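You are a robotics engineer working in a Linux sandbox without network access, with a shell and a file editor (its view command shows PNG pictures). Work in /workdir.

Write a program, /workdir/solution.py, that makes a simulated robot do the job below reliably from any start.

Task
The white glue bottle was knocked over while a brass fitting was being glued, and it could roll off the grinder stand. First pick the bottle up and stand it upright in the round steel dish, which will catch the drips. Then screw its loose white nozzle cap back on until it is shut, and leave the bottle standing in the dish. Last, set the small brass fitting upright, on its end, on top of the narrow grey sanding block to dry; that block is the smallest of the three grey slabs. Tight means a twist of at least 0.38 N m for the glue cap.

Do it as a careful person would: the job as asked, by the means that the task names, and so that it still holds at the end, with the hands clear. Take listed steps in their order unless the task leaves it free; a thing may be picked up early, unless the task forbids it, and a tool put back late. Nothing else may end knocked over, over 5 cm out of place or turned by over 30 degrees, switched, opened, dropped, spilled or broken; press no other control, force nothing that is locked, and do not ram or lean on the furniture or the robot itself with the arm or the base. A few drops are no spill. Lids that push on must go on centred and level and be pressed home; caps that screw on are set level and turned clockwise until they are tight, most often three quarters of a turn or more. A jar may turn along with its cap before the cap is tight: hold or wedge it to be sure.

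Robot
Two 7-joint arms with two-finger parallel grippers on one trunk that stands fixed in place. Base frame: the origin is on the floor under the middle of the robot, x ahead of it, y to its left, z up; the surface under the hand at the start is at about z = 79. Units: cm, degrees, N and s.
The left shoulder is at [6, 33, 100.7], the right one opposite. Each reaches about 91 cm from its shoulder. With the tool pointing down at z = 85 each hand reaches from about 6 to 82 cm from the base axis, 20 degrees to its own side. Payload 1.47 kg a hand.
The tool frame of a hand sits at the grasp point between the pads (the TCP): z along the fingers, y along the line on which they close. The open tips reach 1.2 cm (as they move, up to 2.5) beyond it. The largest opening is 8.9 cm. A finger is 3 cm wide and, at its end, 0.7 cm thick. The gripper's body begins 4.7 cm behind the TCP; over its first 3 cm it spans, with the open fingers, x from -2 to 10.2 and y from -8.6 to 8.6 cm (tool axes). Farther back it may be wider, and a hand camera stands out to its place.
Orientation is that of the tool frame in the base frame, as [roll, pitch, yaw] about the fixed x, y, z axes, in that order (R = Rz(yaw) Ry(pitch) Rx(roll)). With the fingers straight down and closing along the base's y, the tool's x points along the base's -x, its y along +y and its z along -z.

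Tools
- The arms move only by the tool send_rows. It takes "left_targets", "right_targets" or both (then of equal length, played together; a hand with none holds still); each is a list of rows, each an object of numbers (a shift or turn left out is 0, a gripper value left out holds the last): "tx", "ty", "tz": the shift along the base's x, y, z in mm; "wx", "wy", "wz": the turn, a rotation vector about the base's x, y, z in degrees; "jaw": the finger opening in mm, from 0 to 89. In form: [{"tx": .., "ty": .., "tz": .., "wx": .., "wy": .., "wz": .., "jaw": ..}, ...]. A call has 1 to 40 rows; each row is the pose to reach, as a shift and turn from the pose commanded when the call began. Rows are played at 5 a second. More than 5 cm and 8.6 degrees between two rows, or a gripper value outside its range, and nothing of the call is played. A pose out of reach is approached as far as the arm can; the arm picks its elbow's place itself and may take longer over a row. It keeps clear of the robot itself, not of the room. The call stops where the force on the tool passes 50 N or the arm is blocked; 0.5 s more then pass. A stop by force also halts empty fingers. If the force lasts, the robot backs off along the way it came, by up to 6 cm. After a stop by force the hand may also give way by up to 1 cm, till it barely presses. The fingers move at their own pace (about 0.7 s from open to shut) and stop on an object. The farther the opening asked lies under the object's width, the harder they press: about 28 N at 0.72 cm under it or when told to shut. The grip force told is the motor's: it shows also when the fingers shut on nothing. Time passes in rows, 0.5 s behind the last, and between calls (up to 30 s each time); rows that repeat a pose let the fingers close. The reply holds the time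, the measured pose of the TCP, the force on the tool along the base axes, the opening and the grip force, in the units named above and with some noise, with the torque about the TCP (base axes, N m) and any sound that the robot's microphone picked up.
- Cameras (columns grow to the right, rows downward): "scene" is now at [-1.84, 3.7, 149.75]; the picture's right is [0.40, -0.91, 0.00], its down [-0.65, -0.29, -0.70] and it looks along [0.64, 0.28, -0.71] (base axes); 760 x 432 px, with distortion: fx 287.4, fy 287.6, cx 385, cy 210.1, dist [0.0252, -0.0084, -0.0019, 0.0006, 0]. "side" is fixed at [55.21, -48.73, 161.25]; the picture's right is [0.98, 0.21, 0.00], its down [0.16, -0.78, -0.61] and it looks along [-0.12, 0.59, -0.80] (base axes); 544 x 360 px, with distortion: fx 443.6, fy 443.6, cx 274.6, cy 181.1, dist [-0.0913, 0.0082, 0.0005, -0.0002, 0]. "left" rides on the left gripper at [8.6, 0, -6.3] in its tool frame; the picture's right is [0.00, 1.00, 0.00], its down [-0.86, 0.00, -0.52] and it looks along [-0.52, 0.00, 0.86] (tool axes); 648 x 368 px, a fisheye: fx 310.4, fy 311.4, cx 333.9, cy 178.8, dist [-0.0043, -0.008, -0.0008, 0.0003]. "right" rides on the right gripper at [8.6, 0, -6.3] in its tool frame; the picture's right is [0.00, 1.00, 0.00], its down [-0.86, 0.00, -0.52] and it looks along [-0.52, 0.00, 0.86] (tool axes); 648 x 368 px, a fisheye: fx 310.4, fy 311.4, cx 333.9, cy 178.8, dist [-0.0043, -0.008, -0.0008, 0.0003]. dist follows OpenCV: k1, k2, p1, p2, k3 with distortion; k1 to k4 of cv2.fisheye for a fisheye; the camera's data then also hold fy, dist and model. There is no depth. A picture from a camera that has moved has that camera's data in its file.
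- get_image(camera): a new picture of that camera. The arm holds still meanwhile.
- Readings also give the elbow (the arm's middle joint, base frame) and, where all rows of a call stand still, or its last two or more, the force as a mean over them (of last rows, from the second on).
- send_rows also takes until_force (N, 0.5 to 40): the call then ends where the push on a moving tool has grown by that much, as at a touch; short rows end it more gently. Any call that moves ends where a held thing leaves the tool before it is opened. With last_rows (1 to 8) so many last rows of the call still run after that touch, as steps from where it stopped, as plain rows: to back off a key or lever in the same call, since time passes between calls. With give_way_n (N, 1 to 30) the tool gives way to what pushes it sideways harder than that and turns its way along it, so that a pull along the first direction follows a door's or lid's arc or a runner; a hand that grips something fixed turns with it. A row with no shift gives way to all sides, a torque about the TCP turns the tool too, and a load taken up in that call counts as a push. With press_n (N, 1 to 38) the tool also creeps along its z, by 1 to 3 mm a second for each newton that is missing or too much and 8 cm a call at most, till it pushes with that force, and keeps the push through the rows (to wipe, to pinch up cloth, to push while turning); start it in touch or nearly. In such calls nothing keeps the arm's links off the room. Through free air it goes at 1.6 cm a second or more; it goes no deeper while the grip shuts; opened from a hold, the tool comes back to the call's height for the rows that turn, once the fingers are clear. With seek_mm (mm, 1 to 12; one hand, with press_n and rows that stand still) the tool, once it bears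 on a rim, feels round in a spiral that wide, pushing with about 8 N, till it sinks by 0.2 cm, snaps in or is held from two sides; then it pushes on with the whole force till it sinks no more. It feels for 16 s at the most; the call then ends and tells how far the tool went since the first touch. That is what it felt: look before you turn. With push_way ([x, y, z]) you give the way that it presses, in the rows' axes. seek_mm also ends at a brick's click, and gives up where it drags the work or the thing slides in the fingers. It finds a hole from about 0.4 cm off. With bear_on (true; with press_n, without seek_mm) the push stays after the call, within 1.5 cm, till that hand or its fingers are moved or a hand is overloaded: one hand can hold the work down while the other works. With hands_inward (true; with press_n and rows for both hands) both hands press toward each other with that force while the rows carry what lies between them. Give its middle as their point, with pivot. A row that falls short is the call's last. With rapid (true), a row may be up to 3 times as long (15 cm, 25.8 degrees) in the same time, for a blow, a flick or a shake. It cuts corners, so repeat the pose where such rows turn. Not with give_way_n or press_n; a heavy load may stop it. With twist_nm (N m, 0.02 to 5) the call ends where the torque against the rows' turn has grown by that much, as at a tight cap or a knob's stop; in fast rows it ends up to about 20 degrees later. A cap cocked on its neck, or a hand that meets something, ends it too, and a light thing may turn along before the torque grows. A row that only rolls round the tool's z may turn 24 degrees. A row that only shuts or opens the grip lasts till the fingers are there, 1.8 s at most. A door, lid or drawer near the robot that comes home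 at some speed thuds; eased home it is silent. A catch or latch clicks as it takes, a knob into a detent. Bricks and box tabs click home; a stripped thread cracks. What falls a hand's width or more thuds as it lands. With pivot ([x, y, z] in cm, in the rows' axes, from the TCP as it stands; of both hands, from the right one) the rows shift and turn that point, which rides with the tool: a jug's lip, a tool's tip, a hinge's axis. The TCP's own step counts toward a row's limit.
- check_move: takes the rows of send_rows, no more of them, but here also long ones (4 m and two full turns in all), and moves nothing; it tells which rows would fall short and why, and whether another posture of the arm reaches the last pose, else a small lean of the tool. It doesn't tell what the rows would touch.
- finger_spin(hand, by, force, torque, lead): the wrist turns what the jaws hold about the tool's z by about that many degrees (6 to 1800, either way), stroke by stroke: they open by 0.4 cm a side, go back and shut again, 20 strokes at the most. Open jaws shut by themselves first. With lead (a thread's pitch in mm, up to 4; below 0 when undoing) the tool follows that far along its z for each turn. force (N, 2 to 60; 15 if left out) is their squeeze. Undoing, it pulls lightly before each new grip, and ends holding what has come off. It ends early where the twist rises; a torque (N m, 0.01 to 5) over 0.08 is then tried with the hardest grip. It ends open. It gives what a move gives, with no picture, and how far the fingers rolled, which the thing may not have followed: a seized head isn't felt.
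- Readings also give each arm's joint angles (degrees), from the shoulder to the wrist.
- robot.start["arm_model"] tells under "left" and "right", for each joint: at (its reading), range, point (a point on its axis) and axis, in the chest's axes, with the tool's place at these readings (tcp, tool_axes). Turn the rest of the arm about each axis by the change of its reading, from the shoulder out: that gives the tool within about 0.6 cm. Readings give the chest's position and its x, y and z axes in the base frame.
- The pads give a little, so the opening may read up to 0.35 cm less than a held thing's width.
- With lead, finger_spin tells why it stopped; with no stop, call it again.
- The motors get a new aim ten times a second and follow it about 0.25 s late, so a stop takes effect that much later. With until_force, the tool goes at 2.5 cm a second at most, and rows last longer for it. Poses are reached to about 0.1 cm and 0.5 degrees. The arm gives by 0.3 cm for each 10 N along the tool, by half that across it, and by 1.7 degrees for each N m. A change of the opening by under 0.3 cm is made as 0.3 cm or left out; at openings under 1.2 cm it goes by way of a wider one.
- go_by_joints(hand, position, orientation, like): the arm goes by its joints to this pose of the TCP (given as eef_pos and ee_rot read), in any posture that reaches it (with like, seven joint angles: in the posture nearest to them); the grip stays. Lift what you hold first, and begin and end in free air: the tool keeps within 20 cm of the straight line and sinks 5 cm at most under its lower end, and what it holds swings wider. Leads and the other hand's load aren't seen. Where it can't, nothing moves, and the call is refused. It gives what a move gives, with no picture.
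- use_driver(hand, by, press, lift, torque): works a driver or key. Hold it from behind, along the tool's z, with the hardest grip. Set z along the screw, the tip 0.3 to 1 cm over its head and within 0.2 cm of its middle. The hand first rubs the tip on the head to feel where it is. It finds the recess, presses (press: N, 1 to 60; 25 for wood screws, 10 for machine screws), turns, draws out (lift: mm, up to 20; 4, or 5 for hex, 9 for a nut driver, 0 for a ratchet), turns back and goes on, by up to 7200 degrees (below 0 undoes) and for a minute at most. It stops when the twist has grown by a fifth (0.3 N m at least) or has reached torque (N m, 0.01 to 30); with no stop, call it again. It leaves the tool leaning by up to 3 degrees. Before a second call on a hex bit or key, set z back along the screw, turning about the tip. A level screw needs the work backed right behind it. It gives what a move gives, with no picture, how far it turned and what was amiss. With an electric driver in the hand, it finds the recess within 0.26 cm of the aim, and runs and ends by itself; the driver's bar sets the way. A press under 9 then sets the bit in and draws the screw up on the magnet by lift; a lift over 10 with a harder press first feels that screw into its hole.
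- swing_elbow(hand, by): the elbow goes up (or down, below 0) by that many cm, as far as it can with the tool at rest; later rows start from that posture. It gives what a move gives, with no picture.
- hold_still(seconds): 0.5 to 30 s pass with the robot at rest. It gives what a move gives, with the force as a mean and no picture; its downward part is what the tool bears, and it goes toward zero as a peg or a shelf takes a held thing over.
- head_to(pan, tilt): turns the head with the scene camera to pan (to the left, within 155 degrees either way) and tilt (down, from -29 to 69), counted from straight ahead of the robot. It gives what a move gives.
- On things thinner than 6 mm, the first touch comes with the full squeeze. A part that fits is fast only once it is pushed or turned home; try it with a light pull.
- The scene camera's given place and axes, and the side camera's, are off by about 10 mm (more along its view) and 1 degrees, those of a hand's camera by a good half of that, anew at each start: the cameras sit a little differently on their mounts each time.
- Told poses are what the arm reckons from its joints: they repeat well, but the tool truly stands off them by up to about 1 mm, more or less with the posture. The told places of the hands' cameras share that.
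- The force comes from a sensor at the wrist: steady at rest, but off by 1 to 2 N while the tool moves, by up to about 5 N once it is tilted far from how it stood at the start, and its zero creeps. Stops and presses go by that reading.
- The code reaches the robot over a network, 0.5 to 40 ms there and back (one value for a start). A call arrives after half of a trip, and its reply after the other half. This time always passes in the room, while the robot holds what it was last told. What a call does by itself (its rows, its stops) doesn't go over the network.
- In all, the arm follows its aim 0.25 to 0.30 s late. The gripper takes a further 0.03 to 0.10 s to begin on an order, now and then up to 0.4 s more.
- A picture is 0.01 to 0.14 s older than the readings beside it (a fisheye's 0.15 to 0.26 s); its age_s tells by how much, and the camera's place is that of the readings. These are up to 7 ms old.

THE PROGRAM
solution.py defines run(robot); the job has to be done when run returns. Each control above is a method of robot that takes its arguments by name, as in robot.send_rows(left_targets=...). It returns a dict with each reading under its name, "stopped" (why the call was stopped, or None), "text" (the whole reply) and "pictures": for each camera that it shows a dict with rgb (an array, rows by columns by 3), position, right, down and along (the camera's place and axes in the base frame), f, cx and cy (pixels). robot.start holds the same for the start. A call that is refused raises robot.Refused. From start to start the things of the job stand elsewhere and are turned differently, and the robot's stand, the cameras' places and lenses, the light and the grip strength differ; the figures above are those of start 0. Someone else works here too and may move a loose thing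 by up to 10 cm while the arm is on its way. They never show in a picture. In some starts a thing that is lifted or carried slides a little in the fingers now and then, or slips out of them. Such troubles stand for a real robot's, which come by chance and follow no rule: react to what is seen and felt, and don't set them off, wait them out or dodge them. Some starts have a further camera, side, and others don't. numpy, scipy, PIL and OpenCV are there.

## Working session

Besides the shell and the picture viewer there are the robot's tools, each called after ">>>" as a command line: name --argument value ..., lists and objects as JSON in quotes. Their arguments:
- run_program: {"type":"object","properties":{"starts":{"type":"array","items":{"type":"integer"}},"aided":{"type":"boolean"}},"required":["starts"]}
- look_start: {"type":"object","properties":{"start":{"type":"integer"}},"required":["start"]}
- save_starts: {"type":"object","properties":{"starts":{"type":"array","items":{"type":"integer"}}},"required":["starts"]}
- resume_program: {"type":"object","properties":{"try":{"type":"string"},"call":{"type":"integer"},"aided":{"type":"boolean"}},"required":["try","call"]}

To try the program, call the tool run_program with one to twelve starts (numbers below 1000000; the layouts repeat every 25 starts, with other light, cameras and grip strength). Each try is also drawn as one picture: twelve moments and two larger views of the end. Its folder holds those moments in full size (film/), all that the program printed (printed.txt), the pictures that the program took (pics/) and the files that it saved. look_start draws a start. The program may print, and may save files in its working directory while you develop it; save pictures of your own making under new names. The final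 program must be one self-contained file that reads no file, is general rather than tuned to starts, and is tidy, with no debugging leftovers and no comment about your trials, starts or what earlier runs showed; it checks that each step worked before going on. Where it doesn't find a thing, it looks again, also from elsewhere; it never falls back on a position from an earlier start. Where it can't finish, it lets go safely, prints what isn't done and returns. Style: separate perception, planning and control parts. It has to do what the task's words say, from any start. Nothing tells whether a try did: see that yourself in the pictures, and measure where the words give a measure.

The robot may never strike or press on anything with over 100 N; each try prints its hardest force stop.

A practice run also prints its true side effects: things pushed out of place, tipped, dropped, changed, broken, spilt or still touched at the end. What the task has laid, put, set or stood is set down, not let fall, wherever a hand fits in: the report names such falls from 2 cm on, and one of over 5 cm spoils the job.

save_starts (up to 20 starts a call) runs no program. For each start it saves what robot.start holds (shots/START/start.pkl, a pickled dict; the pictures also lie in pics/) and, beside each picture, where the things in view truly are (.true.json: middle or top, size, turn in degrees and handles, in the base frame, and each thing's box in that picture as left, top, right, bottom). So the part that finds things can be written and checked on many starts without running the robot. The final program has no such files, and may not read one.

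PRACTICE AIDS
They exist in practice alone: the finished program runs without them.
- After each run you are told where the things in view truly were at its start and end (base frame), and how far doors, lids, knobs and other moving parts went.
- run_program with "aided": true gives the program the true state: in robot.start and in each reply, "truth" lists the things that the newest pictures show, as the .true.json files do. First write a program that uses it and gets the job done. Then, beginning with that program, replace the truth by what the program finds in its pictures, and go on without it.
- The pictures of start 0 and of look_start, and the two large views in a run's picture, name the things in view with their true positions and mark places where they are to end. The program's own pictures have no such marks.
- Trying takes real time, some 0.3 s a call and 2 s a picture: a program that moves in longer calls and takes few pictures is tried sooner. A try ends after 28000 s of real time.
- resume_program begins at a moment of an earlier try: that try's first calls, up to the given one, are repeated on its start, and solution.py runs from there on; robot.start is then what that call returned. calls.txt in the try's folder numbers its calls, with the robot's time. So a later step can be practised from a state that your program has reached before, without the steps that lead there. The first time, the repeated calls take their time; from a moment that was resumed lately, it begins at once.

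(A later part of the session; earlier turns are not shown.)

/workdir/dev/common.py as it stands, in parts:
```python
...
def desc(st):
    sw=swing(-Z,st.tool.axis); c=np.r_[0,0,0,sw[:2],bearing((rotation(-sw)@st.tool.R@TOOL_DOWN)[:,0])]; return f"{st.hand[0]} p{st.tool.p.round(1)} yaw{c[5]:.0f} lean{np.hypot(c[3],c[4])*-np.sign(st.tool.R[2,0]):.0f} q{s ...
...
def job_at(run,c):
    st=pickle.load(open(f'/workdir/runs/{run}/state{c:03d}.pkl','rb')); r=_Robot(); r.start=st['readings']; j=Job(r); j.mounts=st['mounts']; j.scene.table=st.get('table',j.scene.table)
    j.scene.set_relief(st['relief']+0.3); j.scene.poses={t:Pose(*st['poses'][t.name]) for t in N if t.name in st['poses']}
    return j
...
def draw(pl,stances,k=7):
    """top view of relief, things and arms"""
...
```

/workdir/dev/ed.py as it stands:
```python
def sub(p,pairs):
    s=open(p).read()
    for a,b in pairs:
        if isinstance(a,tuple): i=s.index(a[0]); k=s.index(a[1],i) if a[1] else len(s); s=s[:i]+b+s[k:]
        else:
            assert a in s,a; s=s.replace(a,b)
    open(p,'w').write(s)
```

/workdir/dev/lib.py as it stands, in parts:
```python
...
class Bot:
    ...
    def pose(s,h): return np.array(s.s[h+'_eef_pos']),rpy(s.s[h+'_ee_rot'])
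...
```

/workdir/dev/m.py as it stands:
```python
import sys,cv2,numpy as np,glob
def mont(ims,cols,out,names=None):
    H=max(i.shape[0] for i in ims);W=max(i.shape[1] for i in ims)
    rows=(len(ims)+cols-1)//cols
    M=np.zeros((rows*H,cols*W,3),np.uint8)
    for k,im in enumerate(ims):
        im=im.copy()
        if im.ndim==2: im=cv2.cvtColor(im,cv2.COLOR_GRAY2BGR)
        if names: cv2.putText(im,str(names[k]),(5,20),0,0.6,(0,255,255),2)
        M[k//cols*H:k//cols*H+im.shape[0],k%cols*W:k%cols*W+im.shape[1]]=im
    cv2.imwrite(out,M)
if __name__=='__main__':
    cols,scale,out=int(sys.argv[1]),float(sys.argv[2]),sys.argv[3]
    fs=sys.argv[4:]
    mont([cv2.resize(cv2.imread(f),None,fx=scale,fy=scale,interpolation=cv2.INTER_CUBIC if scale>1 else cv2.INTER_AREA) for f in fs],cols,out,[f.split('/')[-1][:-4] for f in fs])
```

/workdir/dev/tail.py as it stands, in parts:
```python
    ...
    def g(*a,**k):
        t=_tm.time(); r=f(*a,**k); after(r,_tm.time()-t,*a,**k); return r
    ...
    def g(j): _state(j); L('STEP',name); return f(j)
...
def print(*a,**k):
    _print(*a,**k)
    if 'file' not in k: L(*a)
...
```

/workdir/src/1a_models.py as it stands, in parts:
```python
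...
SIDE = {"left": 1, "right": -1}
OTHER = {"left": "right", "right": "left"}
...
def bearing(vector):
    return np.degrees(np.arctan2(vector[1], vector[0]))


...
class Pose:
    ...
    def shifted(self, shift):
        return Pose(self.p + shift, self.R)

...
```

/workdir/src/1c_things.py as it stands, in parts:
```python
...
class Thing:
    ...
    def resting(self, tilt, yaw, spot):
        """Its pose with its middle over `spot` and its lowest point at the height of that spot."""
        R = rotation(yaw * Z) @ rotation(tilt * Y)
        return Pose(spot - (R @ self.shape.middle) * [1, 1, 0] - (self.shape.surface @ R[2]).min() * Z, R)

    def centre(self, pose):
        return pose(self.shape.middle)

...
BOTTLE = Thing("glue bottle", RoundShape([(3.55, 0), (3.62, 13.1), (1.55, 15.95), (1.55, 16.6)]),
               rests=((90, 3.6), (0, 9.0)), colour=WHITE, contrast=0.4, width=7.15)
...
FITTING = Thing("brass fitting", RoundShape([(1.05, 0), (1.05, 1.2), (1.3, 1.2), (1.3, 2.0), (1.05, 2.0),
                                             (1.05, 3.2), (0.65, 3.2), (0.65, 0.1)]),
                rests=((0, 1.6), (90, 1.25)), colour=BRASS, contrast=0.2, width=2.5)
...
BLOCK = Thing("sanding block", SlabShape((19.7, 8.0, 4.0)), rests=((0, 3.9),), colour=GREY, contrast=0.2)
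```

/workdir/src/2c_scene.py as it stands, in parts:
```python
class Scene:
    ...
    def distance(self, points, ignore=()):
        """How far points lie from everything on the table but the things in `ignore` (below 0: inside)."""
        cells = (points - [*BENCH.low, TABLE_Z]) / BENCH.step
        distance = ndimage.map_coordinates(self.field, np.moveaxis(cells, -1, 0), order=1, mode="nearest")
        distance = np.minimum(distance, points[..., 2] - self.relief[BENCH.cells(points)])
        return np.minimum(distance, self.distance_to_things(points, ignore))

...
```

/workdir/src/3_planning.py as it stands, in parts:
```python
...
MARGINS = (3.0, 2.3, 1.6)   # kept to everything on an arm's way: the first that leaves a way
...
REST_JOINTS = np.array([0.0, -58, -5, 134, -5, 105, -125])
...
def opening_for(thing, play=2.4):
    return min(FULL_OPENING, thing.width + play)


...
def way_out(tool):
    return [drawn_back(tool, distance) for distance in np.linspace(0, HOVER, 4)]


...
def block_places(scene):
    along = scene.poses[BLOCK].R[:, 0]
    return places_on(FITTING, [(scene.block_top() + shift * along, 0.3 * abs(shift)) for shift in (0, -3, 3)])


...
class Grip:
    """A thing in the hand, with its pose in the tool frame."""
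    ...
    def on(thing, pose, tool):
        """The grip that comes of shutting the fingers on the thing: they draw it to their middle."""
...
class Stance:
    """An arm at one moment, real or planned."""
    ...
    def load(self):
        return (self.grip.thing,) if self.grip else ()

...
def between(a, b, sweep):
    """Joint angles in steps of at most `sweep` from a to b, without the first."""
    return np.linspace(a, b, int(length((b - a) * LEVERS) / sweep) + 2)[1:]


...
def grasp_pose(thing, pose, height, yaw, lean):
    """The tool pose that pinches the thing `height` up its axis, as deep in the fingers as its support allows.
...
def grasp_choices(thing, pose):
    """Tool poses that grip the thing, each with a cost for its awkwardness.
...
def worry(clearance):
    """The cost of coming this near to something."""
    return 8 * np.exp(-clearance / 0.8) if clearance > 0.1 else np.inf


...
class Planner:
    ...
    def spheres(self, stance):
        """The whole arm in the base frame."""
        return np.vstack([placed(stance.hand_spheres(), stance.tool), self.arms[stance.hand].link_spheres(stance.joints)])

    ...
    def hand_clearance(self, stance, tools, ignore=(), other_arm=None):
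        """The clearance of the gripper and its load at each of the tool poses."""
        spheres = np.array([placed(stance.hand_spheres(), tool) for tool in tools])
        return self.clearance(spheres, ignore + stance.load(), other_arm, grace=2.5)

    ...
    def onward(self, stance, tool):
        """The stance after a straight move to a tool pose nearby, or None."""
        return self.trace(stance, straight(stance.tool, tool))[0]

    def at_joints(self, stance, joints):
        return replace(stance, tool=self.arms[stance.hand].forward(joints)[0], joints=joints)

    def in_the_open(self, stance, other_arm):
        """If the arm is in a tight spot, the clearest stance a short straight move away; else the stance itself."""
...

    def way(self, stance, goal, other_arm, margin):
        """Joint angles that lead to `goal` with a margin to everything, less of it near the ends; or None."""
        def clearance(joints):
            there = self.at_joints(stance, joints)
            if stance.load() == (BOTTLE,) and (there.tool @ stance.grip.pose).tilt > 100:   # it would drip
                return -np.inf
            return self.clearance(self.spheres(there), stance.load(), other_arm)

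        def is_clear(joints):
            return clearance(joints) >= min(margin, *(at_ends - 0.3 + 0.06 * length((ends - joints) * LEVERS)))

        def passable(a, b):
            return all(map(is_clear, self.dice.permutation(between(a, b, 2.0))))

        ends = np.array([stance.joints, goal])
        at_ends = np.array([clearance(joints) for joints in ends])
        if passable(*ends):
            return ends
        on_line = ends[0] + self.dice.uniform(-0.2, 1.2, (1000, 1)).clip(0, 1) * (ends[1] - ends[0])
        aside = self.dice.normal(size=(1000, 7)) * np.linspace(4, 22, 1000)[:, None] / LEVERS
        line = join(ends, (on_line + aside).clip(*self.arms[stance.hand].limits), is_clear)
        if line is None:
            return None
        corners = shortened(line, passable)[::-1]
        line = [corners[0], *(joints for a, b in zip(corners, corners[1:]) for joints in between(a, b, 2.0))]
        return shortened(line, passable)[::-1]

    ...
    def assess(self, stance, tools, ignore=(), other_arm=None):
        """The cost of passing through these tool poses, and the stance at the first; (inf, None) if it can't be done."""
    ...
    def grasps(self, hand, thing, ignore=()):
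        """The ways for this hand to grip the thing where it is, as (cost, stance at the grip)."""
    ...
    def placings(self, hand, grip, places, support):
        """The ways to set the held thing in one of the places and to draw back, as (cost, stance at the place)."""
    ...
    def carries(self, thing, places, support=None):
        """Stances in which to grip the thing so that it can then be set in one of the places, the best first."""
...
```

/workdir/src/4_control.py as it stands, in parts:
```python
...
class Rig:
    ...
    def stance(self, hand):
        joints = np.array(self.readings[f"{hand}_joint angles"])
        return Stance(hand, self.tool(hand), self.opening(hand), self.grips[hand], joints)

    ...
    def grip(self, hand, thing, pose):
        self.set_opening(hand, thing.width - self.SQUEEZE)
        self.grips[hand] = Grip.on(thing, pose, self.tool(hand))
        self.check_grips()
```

View /tmp/a.png

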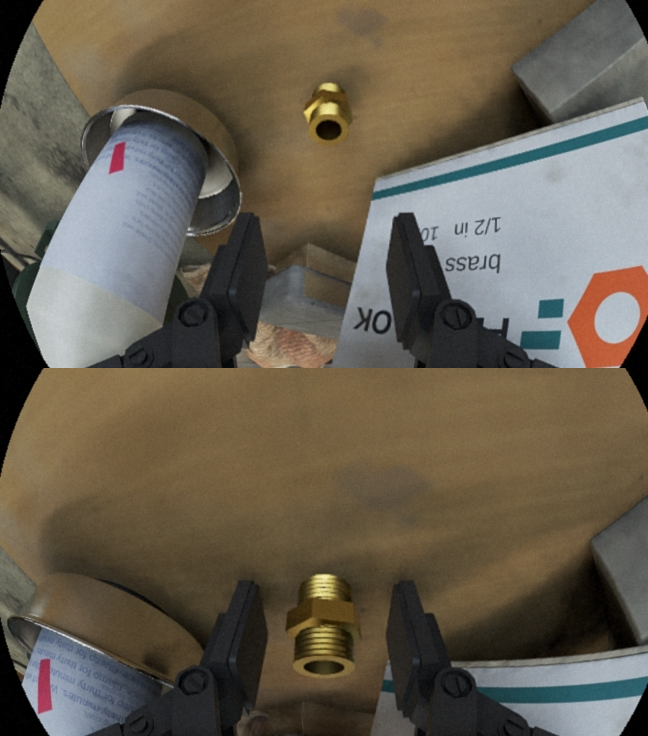

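```bash
cd /workdir && for d in runs/01[2-9]_* runs/02*; do [ -f $d/log.txt ] || continue; drop=$(grep -o "DROP='[a-z ]*'" $d/solution.py | tail -1); echo "$d $drop $(grep -E 'left the tool|is not in the|DROPPED' $d/log.txt | cut -c1-60 | tr '\n' '|')"; done
```

```text
runs/012_start0  
runs/013_start0  294s c180 setback: the brass fitting is not in the left hand|
runs/014_start0  304s c206 stop send_rows stopped in row 4 (left hand): the h|304s c206 setback: the brass fitting is not in the left hand|
runs/015_start19  
runs/015_start2  
runs/015_start21  
runs/015_start5  
runs/016_start19  307s c191 stop stopped (left the held thing left the tool []|307s c191 setback: the brass fitting is not in the left hand|
runs/016_start24  
runs/016_start8  
runs/016_start9  
runs/017_start1 DROP='cap fitting' 211s c130 DROPPED glue cap|211s c130 setback: the glue cap is not in the right hand|444s c287 DROPPED brass fitting|444s c287 setback: the brass fitting is not in the left hand|565s c374 stop stopped in ro the held thing left the tool [(|565s c374 setback: the brass fitting is not in the left hand|695s c462 stop stopped in ro the held thing left the tool [(|695s c462 setback: the brass fitting is not in the left hand|
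runs/017_start19 DROP='cap fitting' 179s c119 DROPPED glue cap|179s c119 setback: the glue cap is not in the right hand|416s c276 DROPPED brass fitting|416s c276 setback: the brass fitting is not in the left hand|543s c367 stop stopped (left the held thing left the tool []|543s c367 setback: the brass fitting is not in the left hand|805s c554 stop stopped in ro the held thing left the tool [(|805s c554 setback: the brass fitting is not in the right han|
runs/017_start24 DROP='cap fitting' 205s c130 DROPPED glue cap|205s c130 setback: the glue cap is not in the right hand|441s c286 DROPPED brass fitting|441s c286 setback: the brass fitting is not in the left hand|582s c384 stop stopped in ro the held thing left the tool [(|582s c384 setback: the brass fitting is not in the right han|726s c479 stop stopped (left the held thing left the tool []|726s c479 setback: the brass fitting is not in the left hand|
runs/017_start9 DROP='cap fitting' 211s c134 DROPPED glue cap|211s c134 setback: the glue cap is not in the left hand|766s c487 DROPPED brass fitting|766s c487 setback: the brass fitting is not in the left hand|
runs/018_start19 DROP='cap fitting' 204s c134 DROPPED glue cap|204s c134 setback: the glue cap is not in the right hand|
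runs/018_start3 DROP='cap fitting' 210s c137 DROPPED glue cap|210s c137 setback: the glue cap is not in the left hand|498s c322 DROPPED brass fitting|498s c322 setback: the brass fitting is not in the left hand|
runs/018_start4 DROP='cap fitting' 219s c140 DROPPED glue cap|219s c140 setback: the glue cap is not in the left hand|
runs/018_start9 DROP='cap fitting' 210s c137 DROPPED glue cap|210s c137 setback: the glue cap is not in the left hand|
runs/019_start10 DROP='cap' 202s c132 DROPPED glue cap|202s c132 setback: the glue cap is not in the right hand|
runs/019_start4 DROP='cap' 220s c140 DROPPED glue cap|220s c140 setback: the glue cap is not in the left hand|360s c235 stop stopped in ro the held thing left the tool [(|360s c235 setback: the glue cap is not in the right hand|
runs/019_start6 DROP='cap' 220s c139 DROPPED glue cap|220s c139 setback: the glue cap is not in the left hand|
runs/019_start7 DROP='cap' 212s c135 DROPPED glue cap|212s c135 setback: the glue cap is not in the left hand|
runs/020_start11 DROP='' 
runs/020_start12 DROP='' 
runs/020_start13 DROP='' 
runs/020_start14 DROP='' 
runs/020_start15 DROP='' 
runs/020_start16 DROP='' 
runs/021_start16 DROP='' 
runs/021_start17 DROP='' 335s c207 stop stopped (left the held thing left the tool []|335s c207 setback: the brass fitting is not in the left hand|
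runs/021_start18 DROP='' 
runs/021_start20 DROP='' 
```

```bash
cd /workdir && cat dev/slides.py; cat > /tmp/a.py <<'E'
exec(open('/workdir/dev/common.py').read())
j=job_at('021_start17',279); pl=j.planner; S=j.scene
print(S.poses[FITTING].p,S.poses[FITTING].axis)
for h in SIDE:
  print(h)
  for c,s in pl.grasps(h,FITTING)[:12]: print(round(c,2),desc(s))
best=[]
for tool,aw in grasp_choices(FITTING,S.poses[FITTING]):
    st=Stance('right',tool,opening_for(FITTING),None,np.zeros(7)); c=pl.hand_clearance(st,way_out(tool),(FITTING,))
    print(desc(st)[:50],c)
cv2.imwrite('/tmp/a.png',draw(pl,[]))
E
python3 /tmp/a.py
```

```text
exec(open('/workdir/dev/common.py').read())
for run in sorted(glob.glob(f'/workdir/runs/{sys.argv[1]}*')):
    last={}; out=[]
    for f in sorted(glob.glob(run+'/v???.pkl')):
        h,pic,st,*_=pickle.load(open(f,'rb')); T={t['name']:t for t in st.get('truth') or []}
        for th in (BOTTLE,CAP,FITTING):
            t=T.get(N[th])
            if not t: continue
            for hand in SIDE:
                tool=Pose(st[hand+'_eef_pos'],rpy(st[hand+'_ee_rot'])); c=tool.inverse()(t['centre'])
                if length(c)>4.5 or abs(c[1])>1: continue
                held=st[hand+'_finger_force']>5
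                if not held: last[hand,th]=(c,st['t'])
                elif (hand,th) in last:
                    d=c-last[hand,th][0]; out.append(f"{th.name[-3:]} L{180-tool.tilt:.0f} {st['t']-last[hand,th][1]:.0f}s ({d[0]:.1f},{d[2]:.1f})"); last[hand,th]=(c,st['t'])
    print(run[-11:],'; '.join(out))
[ 65.77 -13.19  80.3 ] [0.52 0.85 0.  ]
left
right
r p[ 66.9 -11.4  82. ] yaw58 lean-32 q[0 0 0 0 0 0 [-2.39 -2.39 -2.39 -2.39]
r p[ 66.3 -12.3  82. ] yaw-122 lean-32 q[0 0 0 0 0 [-22.94 -19.94 -16.94 -13.94]
r p[ 67.  -11.2  82. ] yaw58 lean-40 q[0 0 0 0 0 0 [-1.33 -0.88 -0.88 -0.88]
r p[ 66.2 -12.5  82. ] yaw-122 lean-40 q[0 0 0 0 0 [-24.46 -21.46 -18.46 -15.46]
r p[ 67.2 -10.9  81.9] yaw58 lean-48 q[0 0 0 0 0 0 [-2.88  0.84  0.86  0.86]
r p[ 66.1 -12.7  81.9] yaw-122 lean-48 q[0 0 0 0 0 [-26.34 -23.34 -20.34 -17.34]
r p[ 66.8 -11.5  82. ] yaw58 lean-27 q[0 0 0 0 0 0 [-18.03 -15.03 -12.03  -9.03]
r p[ 66.4 -12.2  82. ] yaw-122 lean-27 q[0 0 0 0 0 [-22.37 -19.37 -16.37 -13.37]
r p[ 66.7 -11.6  81.9] yaw58 lean-16 q[0 0 0 0 0 0 [-20.27 -17.27 -14.27 -11.27]
r p[ 66.5 -12.   81.9] yaw-122 lean-16 q[0 0 0 0 0 [-21.63 -18.63 -15.63 -12.63]
r p[ 66.6 -11.8  81.7] yaw58 lean-5 q[0 0 0 0 0 0  [-21.66 -18.66 -15.66 -12.66]
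r p[ 66.6 -11.9  81.7] yaw-122 lean-5 q[0 0 0 0 0  [-20.15 -17.15 -14.15 -11.15]
r p[ 66.5 -12.   81.9] yaw58 lean15 q[0 0 0 0 0 0  [-25.3 -22.3 -19.3 -16.3]
r p[ 66.7 -11.7  81.9] yaw-122 lean15 q[0 0 0 0 0  [-1.74 -1.19 -1.19 -1.19]
r p[ 67.2 -10.9  81.9] yaw-122 lean48 q[0 0 0 0 0  [-3.65 -4.16 -2.24  1.49]
r p[ 66.1 -12.7  81.9] yaw58 lean48 q[0 0 0 0 0 0  [-30.5 -27.5 -24.5 -21.5]
r p[ 67.  -11.2  82. ] yaw-122 lean40 q[0 0 0 0 0  [-2.94 -3.55 -0.55  1.29]
r p[ 66.2 -12.5  82. ] yaw58 lean40 q[0 0 0 0 0 0  [-29.92 -26.92 -23.92 -20.92]
r p[ 66.7 -11.7  81.8] yaw-122 lean10 q[0 0 0 0 0  [-2.13 -2.13 -2.13 -2.13]
r p[ 66.5 -11.9  81.8] yaw58 lean10 q[0 0 0 0 0 0  [-24.34 -21.34 -18.34 -15.34]
r p[ 66.5 -12.   81.9] yaw-122 lean-15 q[0 0 0 0 0 [-21.52 -18.52 -15.52 -12.52]
r p[ 66.7 -11.7  81.9] yaw58 lean-15 q[0 0 0 0 0 0 [-20.4 -17.4 -14.4 -11.4]
r p[ 66.6 -11.8  81.6] yaw148 lean-0 q[0 0 0 0 0 0 [-23.74 -20.74 -17.74 -14.74]
r p[ 66.9 -12.   82. ] yaw148 lean20 q[0 0 0 0 0 0 [-16.02 -13.02 -10.02  -7.02]
r p[ 66.3 -11.7  82. ] yaw148 lean-20 q[0 0 0 0 0  [-24.78 -21.78 -18.78 -15.78]
r p[ 67.1 -12.2  82. ] yaw148 lean35 q[0 0 0 0 0 0 [-12.27  -9.27  -6.27  -3.27]
r p[ 66.1 -11.5  82. ] yaw148 lean-35 q[0 0 0 0 0  [-25.99 -22.99 -19.99 -16.99]
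r p[ 66.6 -11.8  81.6] yaw-32 lean-0 q[0 0 0 0 0 0 [-23.74 -20.74 -17.74 -14.74]
r p[ 66.3 -11.7  82. ] yaw-32 lean20 q[0 0 0 0 0 0 [-24.78 -21.78 -18.78 -15.78]
r p[ 66.9 -12.   82. ] yaw-32 lean-20 q[0 0 0 0 0  [-16.02 -13.02 -10.02  -7.02]
r p[ 66.1 -11.5  82. ] yaw-32 lean35 q[0 0 0 0 0 0 [-25.99 -22.99 -19.99 -16.99]
r p[ 67.1 -12.2  82. ] yaw-32 lean-35 q[0 0 0 0 0  [-12.27  -9.27  -6.27  -3.27]
```

View /tmp/a.png

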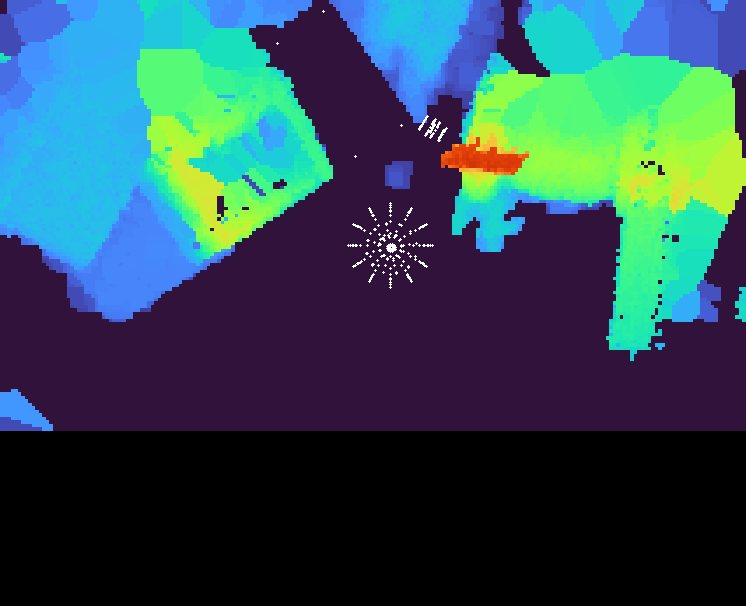

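```bash
cd /workdir && for x in "013_start0 180" "014_start0 206" "016_start19 191" "017_start1 374" "017_start1 462" "017_start19 367" "017_start19 554" "017_start24 384" "017_start24 479" "019_start4 235"; do set -- $x; echo "== $1 $2"; grep -B4 -A2 -E "c$2 setback" runs/$1/log.txt | cut -c1-190; awk -v c=$2 '$1>=c-7 && $1<=c' runs/$1/calls.txt | tr '\n' ';'; echo; done
```

```text
== 013_start0 180
263s c168 done: screw the cap on
263s c168 STEP stand_fitting
287s c175 travel left [49.5  5.4 91.3] yaw45 lean25 11s True [ 16  52  55  77 116 -85 122]
288s c177 find brass fitting left True [1.15] err [ 0.05 -0.03 -0.  ] tilt 0.0/0 true [50.0, 6.0, 80.6]
294s c180 setback: the brass fitting is not in the left hand
297s c181 travel left [ 22.  38. 112.] yaw60 lean-0 4s False [ 17  50  53  77 117 -84 121]
297s c181 while drawing back: there is no clear way for the left hand
173 277.1 s check_move;174 282.9 s send_rows;175 287.1 s send_rows;176 288.1 s hold_still;177 288.1 s get_image;178 288.9 s send_rows;179 293.3 s send_rows;180 294.5 s send_rows;
== 014_start0 206
293s c197 find brass fitting left True [1.13] err [ 0.01 -0.04 -0.01] tilt 0.0/0 true [50.0, 6.0, 80.6]
299s c201 still brass fitting True [1.03] err [ 0.01 -0.04 -0.01] tilt 0.0/0 true [50.0, 6.0, 80.6]
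303s c205 grip brass fitting [0.78] [ 0.86 -0.08  3.02] [-0.52  0.   -0.86] 2.46 27.9 err [ 0.01 -0.19  0.03] tilt 5.8/2 true [50.0, 6.0, 82.7]
304s c206 stop send_rows stopped in row 4 (left hand): the held thing left the tool; the commanded pose is now the measured one [('left', [49.4, 5.33, 86.95], [0.1, -0.4, -0.1])]
304s c206 setback: the brass fitting is not in the left hand
382s c282 survey 61s  block [72.8  1.5 83.8] 0 bottle [ 52.5 -10.8  88.7] 0 l dish [ 52.9 -10.7  81.1] 0 ue cap [ 52.4 -10.8  99.3] 0 itting [49.8  5.8 80.6] 0
382s c282 STEP stand_fitting
199 298.4 s send_rows;200 299.4 s hold_still;201 299.4 s get_image;202 300.5 s send_rows;203 302.1 s send_rows;204 303.1 s hold_still;205 303.1 s get_image;206 304.3 s send_rows;
== 016_start19 191
293s c182 travel left [49.7  0.3 91.3] yaw60 lean25 4s True [ 35  23  14  98 -31  71 -60] off 1
294s c184 find brass fitting left True [1.18] err [ 0.08  0.01 -0.01] tilt 0.0/0 true [50.0, 1.0, 80.6]
300s c188 still brass fitting True [1.04] err [ 0.08  0.01 -0.01] tilt 0.0/0 true [50.0, 1.0, 80.6]
307s c191 stop stopped (left the held thing left the tool []
307s c191 setback: the brass fitting is not in the left hand
375s c264 survey 46s lock [72.7 -3.5 83.8] 0 ting [41.   2.8 80.3] 90
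375s c264 STEP stand_bottle
184 294.2 s get_image;185 295.1 s send_rows;186 299.4 s send_rows;187 300.4 s hold_still;188 300.4 s get_image;189 301.7 s send_rows;190 304.1 s send_rows;191 306.7 s go_by_joints;
== 017_start1 374
555s c366 travel left [44.5 11.1 91.2] yaw-140 lean-48 9s True [ 18   1  32 134 -58  62 127] off 4
556s c368 find brass fitting left True [0.77, 0.74] err [-0.12 -0.12  0.07] tilt 90.0/90 true [46.2, 12.5, 80.2]
563s c372 still brass fitting True [0.66, 0.63] err [-0.12 -0.12  0.07] tilt 90.0/90 true [46.2, 12.5, 80.2]
565s c374 stop stopped in ro the held thing left the tool [('left', [44.29, 11.13, 83.25], [0.9, -0.4, -0.7])]
565s c374 setback: the brass fitting is not in the left hand
639s c448 survey 68s lock [68.   6.6 83.5] 0 ttle [45.1 -0.9 88.7] 0 dish [45.3 -0.7 81.1] 0  cap [45.2 -0.9 99.1] 0 ting [46.9 14.9 80.3] 90
639s c448 STEP stand_fitting
367 556.4 s hold_still;368 556.4 s get_image;369 557.3 s send_rows;370 561.6 s send_rows;371 562.6 s hold_still;372 562.6 s get_image;373 564.4 s send_rows;374 565.2 s send_rows;
== 017_start1 462
686s c455 travel left [45.2 13.8 91.2] yaw-148 lean-48 11s True [ 11  -7  32 143 -63  49 121] off 1
686s c457 find brass fitting left True [0.71, 0.58] err [-0.07 -0.04  0.06] tilt 90.0/90 true [47.0, 14.9, 80.2]
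693s c461 still brass fitting True [0.71, 0.7] err [-0.07 -0.04  0.06] tilt 90.0/90 true [47.0, 14.9, 80.2]
695s c462 stop stopped in ro the held thing left the tool [('left', [45.11, 13.76, 82.1], [1.1, -0.4, -0.5])]
695s c462 setback: the brass fitting is not in the left hand
767s c535 survey 72s lock [68.   6.5 83.5] 0 ttle [45.2 -0.9 88.7] 0 dish [45.5 -0.8 81.1] 0  cap [45.3 -0.9 99.1] 0 ting [49.4 15.7 80.3] 90
767s c535 MISSED brass fitting [48.6, 15.4, 80.2] 90
455 685.5 s go_by_joints;456 686.5 s hold_still;457 686.5 s get_image;458 687.4 s send_rows;459 691.7 s send_rows;460 692.7 s hold_still;461 692.7 s get_image;462 694.6 s send_rows;
== 017_start19 367
527s c357 travel left [55.  -1.8 91.3] yaw30 lean35 12s True [ 35  24  13 102 -49  57 -76] off 1
528s c359 find brass fitting left True [0.63, 0.62] err [ 0.08 -0.01  0.  ] tilt 0.0/0 true [55.9, -1.2, 80.6]
536s c363 still brass fitting True [0.62, 0.56] err [ 0.08 -0.01  0.  ] tilt 0.0/0 true [55.9, -1.2, 80.6]
543s c367 stop stopped (left the held thing left the tool []
543s c367 setback: the brass fitting is not in the left hand
610s c439 survey 69s lock [72.7 -3.5 83.8] 0 ttle [ 39.5 -28.8  88.7] 0 dish [ 39.5 -28.6  81.1] 0  cap [ 39.4 -28.7  99.2] 0 ting [53.4 -3.2 80.3] 90
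610s c439 STEP stand_fitting
360 530.2 s send_rows;361 534.5 s send_rows;362 535.5 s hold_still;363 535.5 s get_image;364 536.9 s send_rows;365 539.2 s send_rows;366 541.7 s go_by_joints;367 542.9 s go_by_joints;
== 017_start19 554
794s c546 travel right [54.  -4.2 91.3] yaw-59 lean-32 5s True [  19   25    0   96   33   70 -117] off 2
795s c548 find brass fitting right True [0.76, 0.73] err [0.1  0.05 0.07] tilt 90.0/90 true [53.3, -3.1, 80.2]
801s c552 still brass fitting True [0.53, 0.51] err [0.1  0.05 0.07] tilt 90.0/90 true [53.3, -3.1, 80.2]
805s c554 stop stopped in ro the held thing left the tool [('right', [53.34, -3.51, 87.05], [0.0, 0.4, -0.3])]
805s c554 setback: the brass fitting is not in the right hand
814s c560 not done: stand the brass fitting on the block
814s c560 end, real 1501
547 794.8 s hold_still;548 794.8 s get_image;549 795.7 s send_rows;550 800.1 s send_rows;551 801.1 s hold_still;552 801.1 s get_image;553 802.5 s send_rows;554 805.0 s send_rows;
== 017_start24 384
571s c376 travel right [39.2 13.9 91.2] yaw159 lean-48 6s True [ 47  28  29 101 -65  76 125] off 2
572s c378 find brass fitting right True [0.65, 0.62] err [0.1  0.33 0.07] tilt 90.0/90 true [41.3, 13.2, 80.2]
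578s c382 still brass fitting True [0.55, 0.43] err [0.1  0.33 0.07] tilt 90.0/90 true [41.3, 13.2, 80.2]
582s c384 stop stopped in ro the held thing left the tool [('right', [39.4, 14.17, 83.79], [-0.3, 0.4, 0.3])]
582s c384 setback: the brass fitting is not in the right hand
658s c459 survey 70s lock [73.1  6.5 83.4] 0 ttle [54.8  0.6 88.9] 0 dish [55.   0.7 81. ] 0  cap [54.8  0.6 99.1] 0 ting [42.9 12.1 80.3] 90
658s c459 STEP stand_fitting
377 572.2 s hold_still;378 572.2 s get_image;379 573.1 s send_rows;380 577.5 s send_rows;381 578.5 s hold_still;382 578.6 s get_image;383 580.5 s send_rows;384 581.5 s send_rows;
== 017_start24 479
703s c466 travel left [42.2 10.1 91.2] yaw-110 lean-48 7s True [ 32  16  22 114 -43  87 142] off 0
704s c468 find brass fitting left True [0.86, 0.82] err [-0.11  0.04  0.07] tilt 90.0/90 true [43.1, 12.2, 80.2]
711s c472 still brass fitting True [0.73, 0.73] err [-0.11  0.04  0.07] tilt 90.0/90 true [43.1, 12.2, 80.2]
726s c479 stop stopped (left the held thing left the tool []
726s c479 setback: the brass fitting is not in the left hand
795s c550 survey 74s lock [73.1  6.5 83.5] 0 ttle [54.8  0.6 88.9] 0 dish [55.   0.7 81. ] 0  cap [54.9  0.6 99.1] 0
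795s c550 MISSED brass fitting [83.2, 21.9, 80.2] 90
472 710.6 s get_image;473 712.0 s send_rows;474 714.4 s send_rows;475 718.4 s go_by_joints;476 720.4 s go_by_joints;477 722.5 s go_by_joints;478 724.5 s go_by_joints;479 726.5 s go_by_joints;
== 019_start4 235
349s c231 grip glue cap [0.72, 0.72, 0.72] [1.35 0.13 2.75] [-0.47 -0.   -0.88] 3.56 27.7 err [-0.16  0.55  0.28] tilt 7.1/0 true [44.0, 4.0, 84.7]
355s c232 travel right [43.9  4.1 86.1] yaw-69 lean28 10s True [ 39  31  19  95 -33  77 -41] off 1
356s c234 grip glue cap [0.71, 0.71, 0.69] [1.46 0.12 3.2 ] [-0.54  0.   -0.84] 3.56 27.4 err [0.04 0.21 0.14] tilt 4.6/7 true [44.1, 3.5, 84.5]
360s c235 stop stopped in ro the held thing left the tool [('right', [43.67, 4.46, 86.11], [0.1, -0.2, -0.2])]
360s c235 setback: the glue cap is not in the right hand
415s c290 travel right [ 42.5   4.  115. ] yaw0 lean28 3s True [  36   -6   17  100  -22   69 -122] off 6
433s c308 survey 64s lock [78.   6.6 83.6] 0 ttle [55.1 -3.9 88.8] 0 dish [55.6 -4.6 81.1] 0  cap [42.3  2.3 81.1] 0 ting [55.  11.1 80.6] 0
228 347.1 s send_rows;229 348.2 s go_by_joints;230 349.2 s hold_still;231 349.3 s get_image;232 355.1 s go_by_joints;233 356.1 s hold_still;234 356.1 s get_image;235 359.9 s send_rows;
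```

```bash
cd /workdir && cat > /tmp/carry.py <<'E'
exec(open('/workdir/dev/common.py').read())
def sim(run):
    c=[int(l.split()[1][1:]) for l in open(f'/workdir/runs/{run}/log.txt') if 'STEP stand_fitting' in l]
    if not c: return
    j=job_at(run,c[0]); pl=j.planner; S=j.scene
    s=pl.carries(FITTING,block_places(S))[0]; g=Grip.on(FITTING,S.poses[FITTING],s.tool)
    now=pl.onward(replace(s,grip=g,opening=2.5),s.tool.shifted(5*Z)); oa=pl.spheres(pl.at_joints(Stance(OTHER[s.hand],s.tool,0),REST_JOINTS))
    P=pl.placings(s.hand,g,block_places(S),BLOCK); goal=pl.onward(P[0][1],P[0][1].tool.shifted(4*Z))
    there=replace(now,tool=goal.tool,joints=goal.joints)
    a,b=(pl.in_the_open(x,oa) for x in (now,there))
    for m in MARGINS:
        C=pl.way(a,b.joints,oa,m)
        if C is not None: break
    print(run,'bottle',S.poses[BOTTLE].p[:2].round(),desc(s)[:38],'->',desc(goal)[2:38],m)
    print('    ',*[str(FITTING.centre(x.tool@g.pose).round().astype(int)) for x in [now]+[pl.at_joints(now,q) for q in [C[0]]+[q for a_,b_ in zip(C,C[1:]) for q in between(a_,b_,12)]]+[there]])
for r in sys.argv[1:]: sim(r)
E
python3 /tmp/carry.py 021_start17 021_start16 021_start18 020_start11 020_start12 020_start13 020_start14 020_start15
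```

```text
021_start17 bottle [50. -6.] l p[49.9  6.  81.9] yaw-15 lean15 q[   -> p[70.2 -0.2 92.5] yaw21 lean15 q[  2 3.0
     [50  6 86] [50  6 90] [55  3 98] [59  2 98] [62  1 97] [66  0 95] [68  0 93] [70  0 91] [70  0 91]
021_start16 bottle [ 50. -15.] l p[49.8  0.8 82. ] yaw30 lean25 q[ 32 -> p[70.1 -5.2 92.7] yaw18 lean25 q[  3 3.0
     [50  1 86] [50  1 86] [56 -6 97] [58 -5 97] [61 -3 98] [64 -4 97] [67 -5 96] [69 -5 94] [70 -5 91] [70 -5 91]
021_start18 bottle [ 57. -14.] r p[54.8  1.1 82. ] yaw150 lean-25 q[  -> p[75.2 -5.3 92.6] yaw-162 lean-25 q[ 3.0
     [55  1 86] [55  1 90] [54  2 92] [55  5 98] [ 61   7 105] [ 66   3 101] [71 -1 97] [75 -5 93] [75 -5 91]
020_start11 bottle [ 57. -11.] l p[54.8  5.7 82. ] yaw45 lean35 q[ 32 -> p[74.9 -0.3 92.7] yaw21 lean35 q[  3 3.0
     [55  6 86] [55  6 86] [57  6 96] [ 58   6 108] [ 63   5 105] [ 69   4 104] [ 72   3 101] [74  1 97] [75  0 93] [75  0 91]
020_start12 bottle [46. -9.] l p[44.9  6.  81.9] yaw45 lean15 q[ 29 -> p[67.9  1.5 92.6] yaw45 lean15 q[ 30 3.0
     [45  6 86] [45  6 88] [ 53  -3 107] [ 57  -2 104] [ 61  -1 100] [63  0 96] [66  1 94] [68  2 91] [68  2 91]
020_start13 bottle [50. -5.] l p[49.8 10.8 82. ] yaw45 lean25 q[ 26 -> p[72.4  6.4 92.8] yaw45 lean25 q[ 28 3.0
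     [50 11 86] [50 11 86] [55  4 95] [59  6 99] [64  6 99] [67  7 98] [70  7 96] [72  7 94] [73  7 91] [73  7 91]
020_start14 bottle [51. -1.] l p[49.8 11.  81.9] yaw45 lean15 q[ 26 -> p[72.9  6.5 92.5] yaw21 lean15 q[  2 3.0
     [50 11 86] [50 11 90] [ 54   8 100] [ 58   7 100] [ 62   7 101] [66  7 99] [69  7 97] [71  7 94] [73  7 91] [73  6 91]
020_start15 bottle [ 46. -10.] l p[44.9  5.8 82. ] yaw45 lean25 q[ 29 -> p[67.7  1.5 92.7] yaw45 lean25 q[ 32 3.0
     [45  6 86] [45  6 86] [50  1 94] [52  1 96] [ 56   2 100] [60  2 99] [63  2 98] [65  2 96] [67  2 94] [68  2 91] [68  2 91]
```

```bash
cd /workdir && python3 - <<'E'
exec(open('dev/ed.py').read())
sub('src/3_planning.py',[
('''    def way(self, stance, goal, other_arm, margin):
        """Joint angles that lead to `goal` with a margin to everything, less of it near the ends; or None."""
        def clearance(joints):
            there = self.at_joints(stance, joints)
            if stance.load() == (BOTTLE,) and (there.tool @ stance.grip.pose).tilt > 100:   # it would drip
                return -np.inf
            return''','''    def way(self, stance, goal, other_arm, margin, climb=np.inf):
        """Joint angles that lead to `goal` with a margin to everything, less of it near the ends; or None.
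        The tool rises by no more than `climb` over the higher end."""
        def clearance(joints):
            there = self.at_joints(stance, joints)
            drips = stance.load() == (BOTTLE,) and (there.tool @ stance.grip.pose).tilt > 100
            if drips or there.tool.p[2] > ceiling:
                return -np.inf
            return'''),
('''        at_ends = np.array([clearance(joints) for joints in ends])
''','''        ceiling = max(self.at_joints(stance, joints).tool.p[2] for joints in ends) + climb
        at_ends = np.array([clearance(joints) for joints in ends])
''')])
E
cat > /tmp/carry.py <<'E'
exec(open('/workdir/dev/common.py').read())
def sim(run):
    c=[int(l.split()[1][1:]) for l in open(f'/workdir/runs/{run}/log.txt') if 'STEP stand_fitting' in l]
    if not c: return
    j=job_at(run,c[0]); pl=j.planner; S=j.scene
    s=pl.carries(FITTING,block_places(S))[0]; g=Grip.on(FITTING,S.poses[FITTING],s.tool)
    now=pl.onward(replace(s,grip=g,opening=2.5),s.tool.shifted(5*Z)); oa=pl.spheres(pl.at_joints(Stance(OTHER[s.hand],s.tool,0),REST_JOINTS))
    P=pl.placings(s.hand,g,block_places(S),BLOCK); goal=pl.onward(P[0][1],P[0][1].tool.shifted(4*Z))
    there=replace(now,tool=goal.tool,joints=goal.joints)
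    print(run,'bottle',S.poses[BOTTLE].p[:2].round(),desc(s)[:38],'->',desc(goal)[2:38],[round(pl.clearance(pl.spheres(x),x.load(),oa),1) for x in (now,there)])
    for m,cl in ((2.0,1),(1.5,1),(2.0,4),(1.5,4),(2.0,7)):
        t=time.time(); C=pl.way(now,there.joints,oa,m,cl)
        print('   ',m,cl,f'{time.time()-t:.0f}s',*([str(FITTING.centre(x.tool@g.pose).round().astype(int)) for x in [pl.at_joints(now,q) for q in [C[0]]+[q for a_,b_ in zip(C,C[1:]) for q in between(a_,b_,12)]]] if C is not None else []))
        if C is not None: break
for r in sys.argv[1:]: sim(r)
E
python3 /tmp/carry.py 021_start17 021_start16 021_start18 020_start11 020_start12 020_start13 020_start14 020_start15
```

```text
021_start17 bottle [50. -6.] l p[49.9  6.  81.9] yaw-15 lean15 q[   -> p[70.2 -0.2 92.5] yaw21 lean15 q[  2 [np.float64(2.9), np.float64(4.0)]
    2.0 1 3s
    1.5 1 4s [50  6 86] [54  2 90] [56  0 91] [58 -1 91] [60 -1 91] [63 -1 92] [66 -1 92] [69 -1 92] [70  0 91]
021_start16 bottle [ 50. -15.] l p[49.8  0.8 82. ] yaw30 lean25 q[ 32 -> p[70.1 -5.2 92.7] yaw18 lean25 q[  3 [np.float64(4.3), np.float64(4.0)]
    2.0 1 1s [50  1 86] [54 -3 88] [57 -6 92] [61 -7 92] [65 -6 92] [68 -5 92] [70 -5 91]
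021_start18 bottle [ 57. -14.] r p[54.8  1.1 82. ] yaw150 lean-25 q[  -> p[75.2 -5.3 92.6] yaw-162 lean-25 q[ [np.float64(2.6), np.float64(2.8)]
    2.0 1 1s [55  1 86] [58 -2 88] [62 -5 91] [65 -9 91] [ 71 -11  91] [73 -8 90] [75 -5 91]
020_start11 bottle [ 57. -11.] l p[54.8  5.7 82. ] yaw45 lean35 q[ 32 -> p[74.9 -0.3 92.7] yaw21 lean35 q[  3 [np.float64(3.8), np.float64(2.8)]
    2.0 1 2s [55  6 86] [54  8 87] [53  8 90] [59  3 90] [63 -2 91] [65 -2 91] [73 -2 91] [77 -2 91] [80 -3 91] [77 -2 90] [75  0 91]
020_start12 bottle [46. -9.] l p[44.9  6.  81.9] yaw45 lean15 q[ 29 -> p[67.9  1.5 92.6] yaw45 lean15 q[ 30 [np.float64(2.9), np.float64(4.0)]
    2.0 1 2s
    1.5 1 3s
    2.0 4 4s
    1.5 4 1s [45  6 86] [46  4 86] [49  1 88] [52 -3 92] [55 -3 91] [59 -1 90] [64  0 90] [68  2 91]
020_start13 bottle [50. -5.] l p[49.8 10.8 82. ] yaw45 lean25 q[ 26 -> p[72.4  6.4 92.8] yaw45 lean25 q[ 28 [np.float64(3.5), np.float64(3.3)]
    2.0 1 2s
    1.5 1 2s
    2.0 4 2s
    1.5 4 1s [50 11 86] [58  5 95] [60  6 95] [64  6 95] [68  7 95] [70  7 94] [72  7 93] [73  7 91]
020_start14 bottle [51. -1.] l p[49.8 11.  81.9] yaw45 lean15 q[ 26 -> p[72.9  6.5 92.5] yaw21 lean15 q[  2 [np.float64(2.7), np.float64(4.0)]
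    2.0 1 2s
    1.5 1 2s
    2.0 4 3s
    1.5 4 3s [50 11 86] [56  8 93] [58  7 95] [61  9 95] [64  9 95] [68  9 95] [70  9 94] [72  8 93] [73  7 91]
020_start15 bottle [ 46. -10.] l p[44.9  5.8 82. ] yaw45 lean25 q[ 29 -> p[67.7  1.5 92.7] yaw45 lean25 q[ 32 [np.float64(4.1), np.float64(3.7)]
    2.0 1 2s
    1.5 1 2s
    2.0 4 2s
    1.5 4 1s [45  6 86] [49  3 90] [51  1 92] [53 -1 94] [56  0 94] [62  1 93] [68  2 91]
```

```bash
cd /workdir && cat > /tmp/cover.py <<'E'
exec(open('/workdir/dev/common.py').read())
run,c=sys.argv[1],int(sys.argv[2])
j=job_at(run,c); pl=j.planner; S=j.scene
def extended(pose):
    for off,lean in itertools.product(range(0,360,15),(0,20,-20,35,-35,50,-50,60,-60)):
        yield grasp_pose(FITTING,pose,1.6,bearing(pose.axis)+off,lean),0
def feasible(ch):
    for tool,_ in ch:
        for h in SIDE:
            cost,st=pl.assess(Stance(h,tool,opening_for(FITTING)),way_out(tool),(FITTING,))
            if st: return True
            if worry(pl.hand_clearance(Stance(h,tool,opening_for(FITTING)),way_out(tool),(FITTING,)).min())==np.inf: break
    return False
rng=np.random.default_rng(0); tot=np.zeros(3)
for x in range(76,37,-3):
    row=''
    for y in range(21,-22,-3):
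        p=np.array([x,y,79.]); 
        if S.distance(np.array([p+1.3*Z]),(FITTING,))[0]<1.2: row+=' ## '; continue
        a=b=0
        for yaw in rng.uniform(0,60)+np.array([0,60,120]):
            S.poses[FITTING]=pose=FITTING.resting(90,yaw,p)
            f=feasible(grasp_choices(FITTING,pose)); a+=f; b+=f or feasible(extended(pose))
        row+=f' {a}{b} '; tot+=[3,a,b]
    print(x,row,flush=True)
print(tot)
E
python3 /tmp/cover.py 021_start17 188 > /tmp/c1.txt & python3 /tmp/cover.py 021_start16 $(grep 'STEP stand_fitting' runs/021_start16/log.txt | awk '{print substr($2,2)}') > /tmp/c2.txt; wait; cat /tmp/c1.txt /tmp/c2.txt
```

```text
76  ##  ##  ##  ##  ##  00  00  00  ##  ##  ##  ##  ##  ##  ## 
73  ##  ##  ##  ##  ##  00  00  00  00  ##  ##  ##  ##  ##  ## 
70  ##  ##  ##  ##  ##  ##  00  00  00  00  ##  ##  ##  ##  ## 
67  ##  ##  ##  ##  ##  ##  00  00  00  00  ##  ##  ##  ##  ## 
64  ##  ##  ##  ##  ##  ##  00  00  00  03  00  00  ##  ##  ## 
61  ##  ##  ##  ##  ##  ##  ##  00  03  23  13  03  ##  ##  ## 
58  ##  ##  ##  ##  ##  ##  00  00  00  00  00  00  ##  ##  ## 
55  ##  ##  ##  ##  ##  00  03  00  ##  ##  ##  00  ##  ##  ## 
52  ##  ##  ##  03  13  23  13  00  ##  ##  ##  00  ##  ##  ## 
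49  ##  ##  13  33  33  33  23  ##  ##  ##  ##  ##  00  ##  ## 
46  ##  13  33  33  33  33  33  23  ##  ##  ##  13  23  33  33 
43  33  33  33  33  33  33  33  33  23  13  23  33  33  33  33 
40  33  33  33  33  33  33  33  33  33  33  33  33  33  33  33 
[267. 132. 168.]
76  ##  ##  ##  ##  ##  ##  00  00  00  00  ##  ##  ##  ##  ## 
73  ##  ##  ##  ##  ##  ##  ##  00  00  00  ##  ##  ##  ##  ## 
70  ##  ##  ##  ##  ##  ##  ##  00  00  00  00  ##  ##  ##  ## 
67  ##  ##  ##  ##  ##  ##  ##  ##  00  00  00  00  ##  ##  ## 
64  ##  ##  ##  ##  ##  ##  ##  ##  00  00  00  00  00  ##  ## 
61  ##  ##  ##  ##  ##  ##  ##  ##  ##  00  23  13  00  ##  ## 
58  ##  ##  ##  ##  ##  ##  ##  ##  00  23  13  00  00  00  ## 
55  ##  ##  ##  ##  ##  ##  ##  03  23  13  00  ##  ##  ##  ## 
52  ##  ##  ##  ##  ##  13  33  33  33  13  ##  ##  ##  ##  ## 
49  ##  ##  ##  ##  13  33  33  33  33  33  ##  ##  ##  ##  00 
46  ##  ##  00  23  33  33  33  33  33  33  03  ##  ##  ##  13 
43  ##  13  33  33  33  33  33  33  33  33  33  13  13  13  33 
40  23  33  33  33  33  33  33  33  33  33  33  33  33  33  33 
[255. 135. 168.]
```

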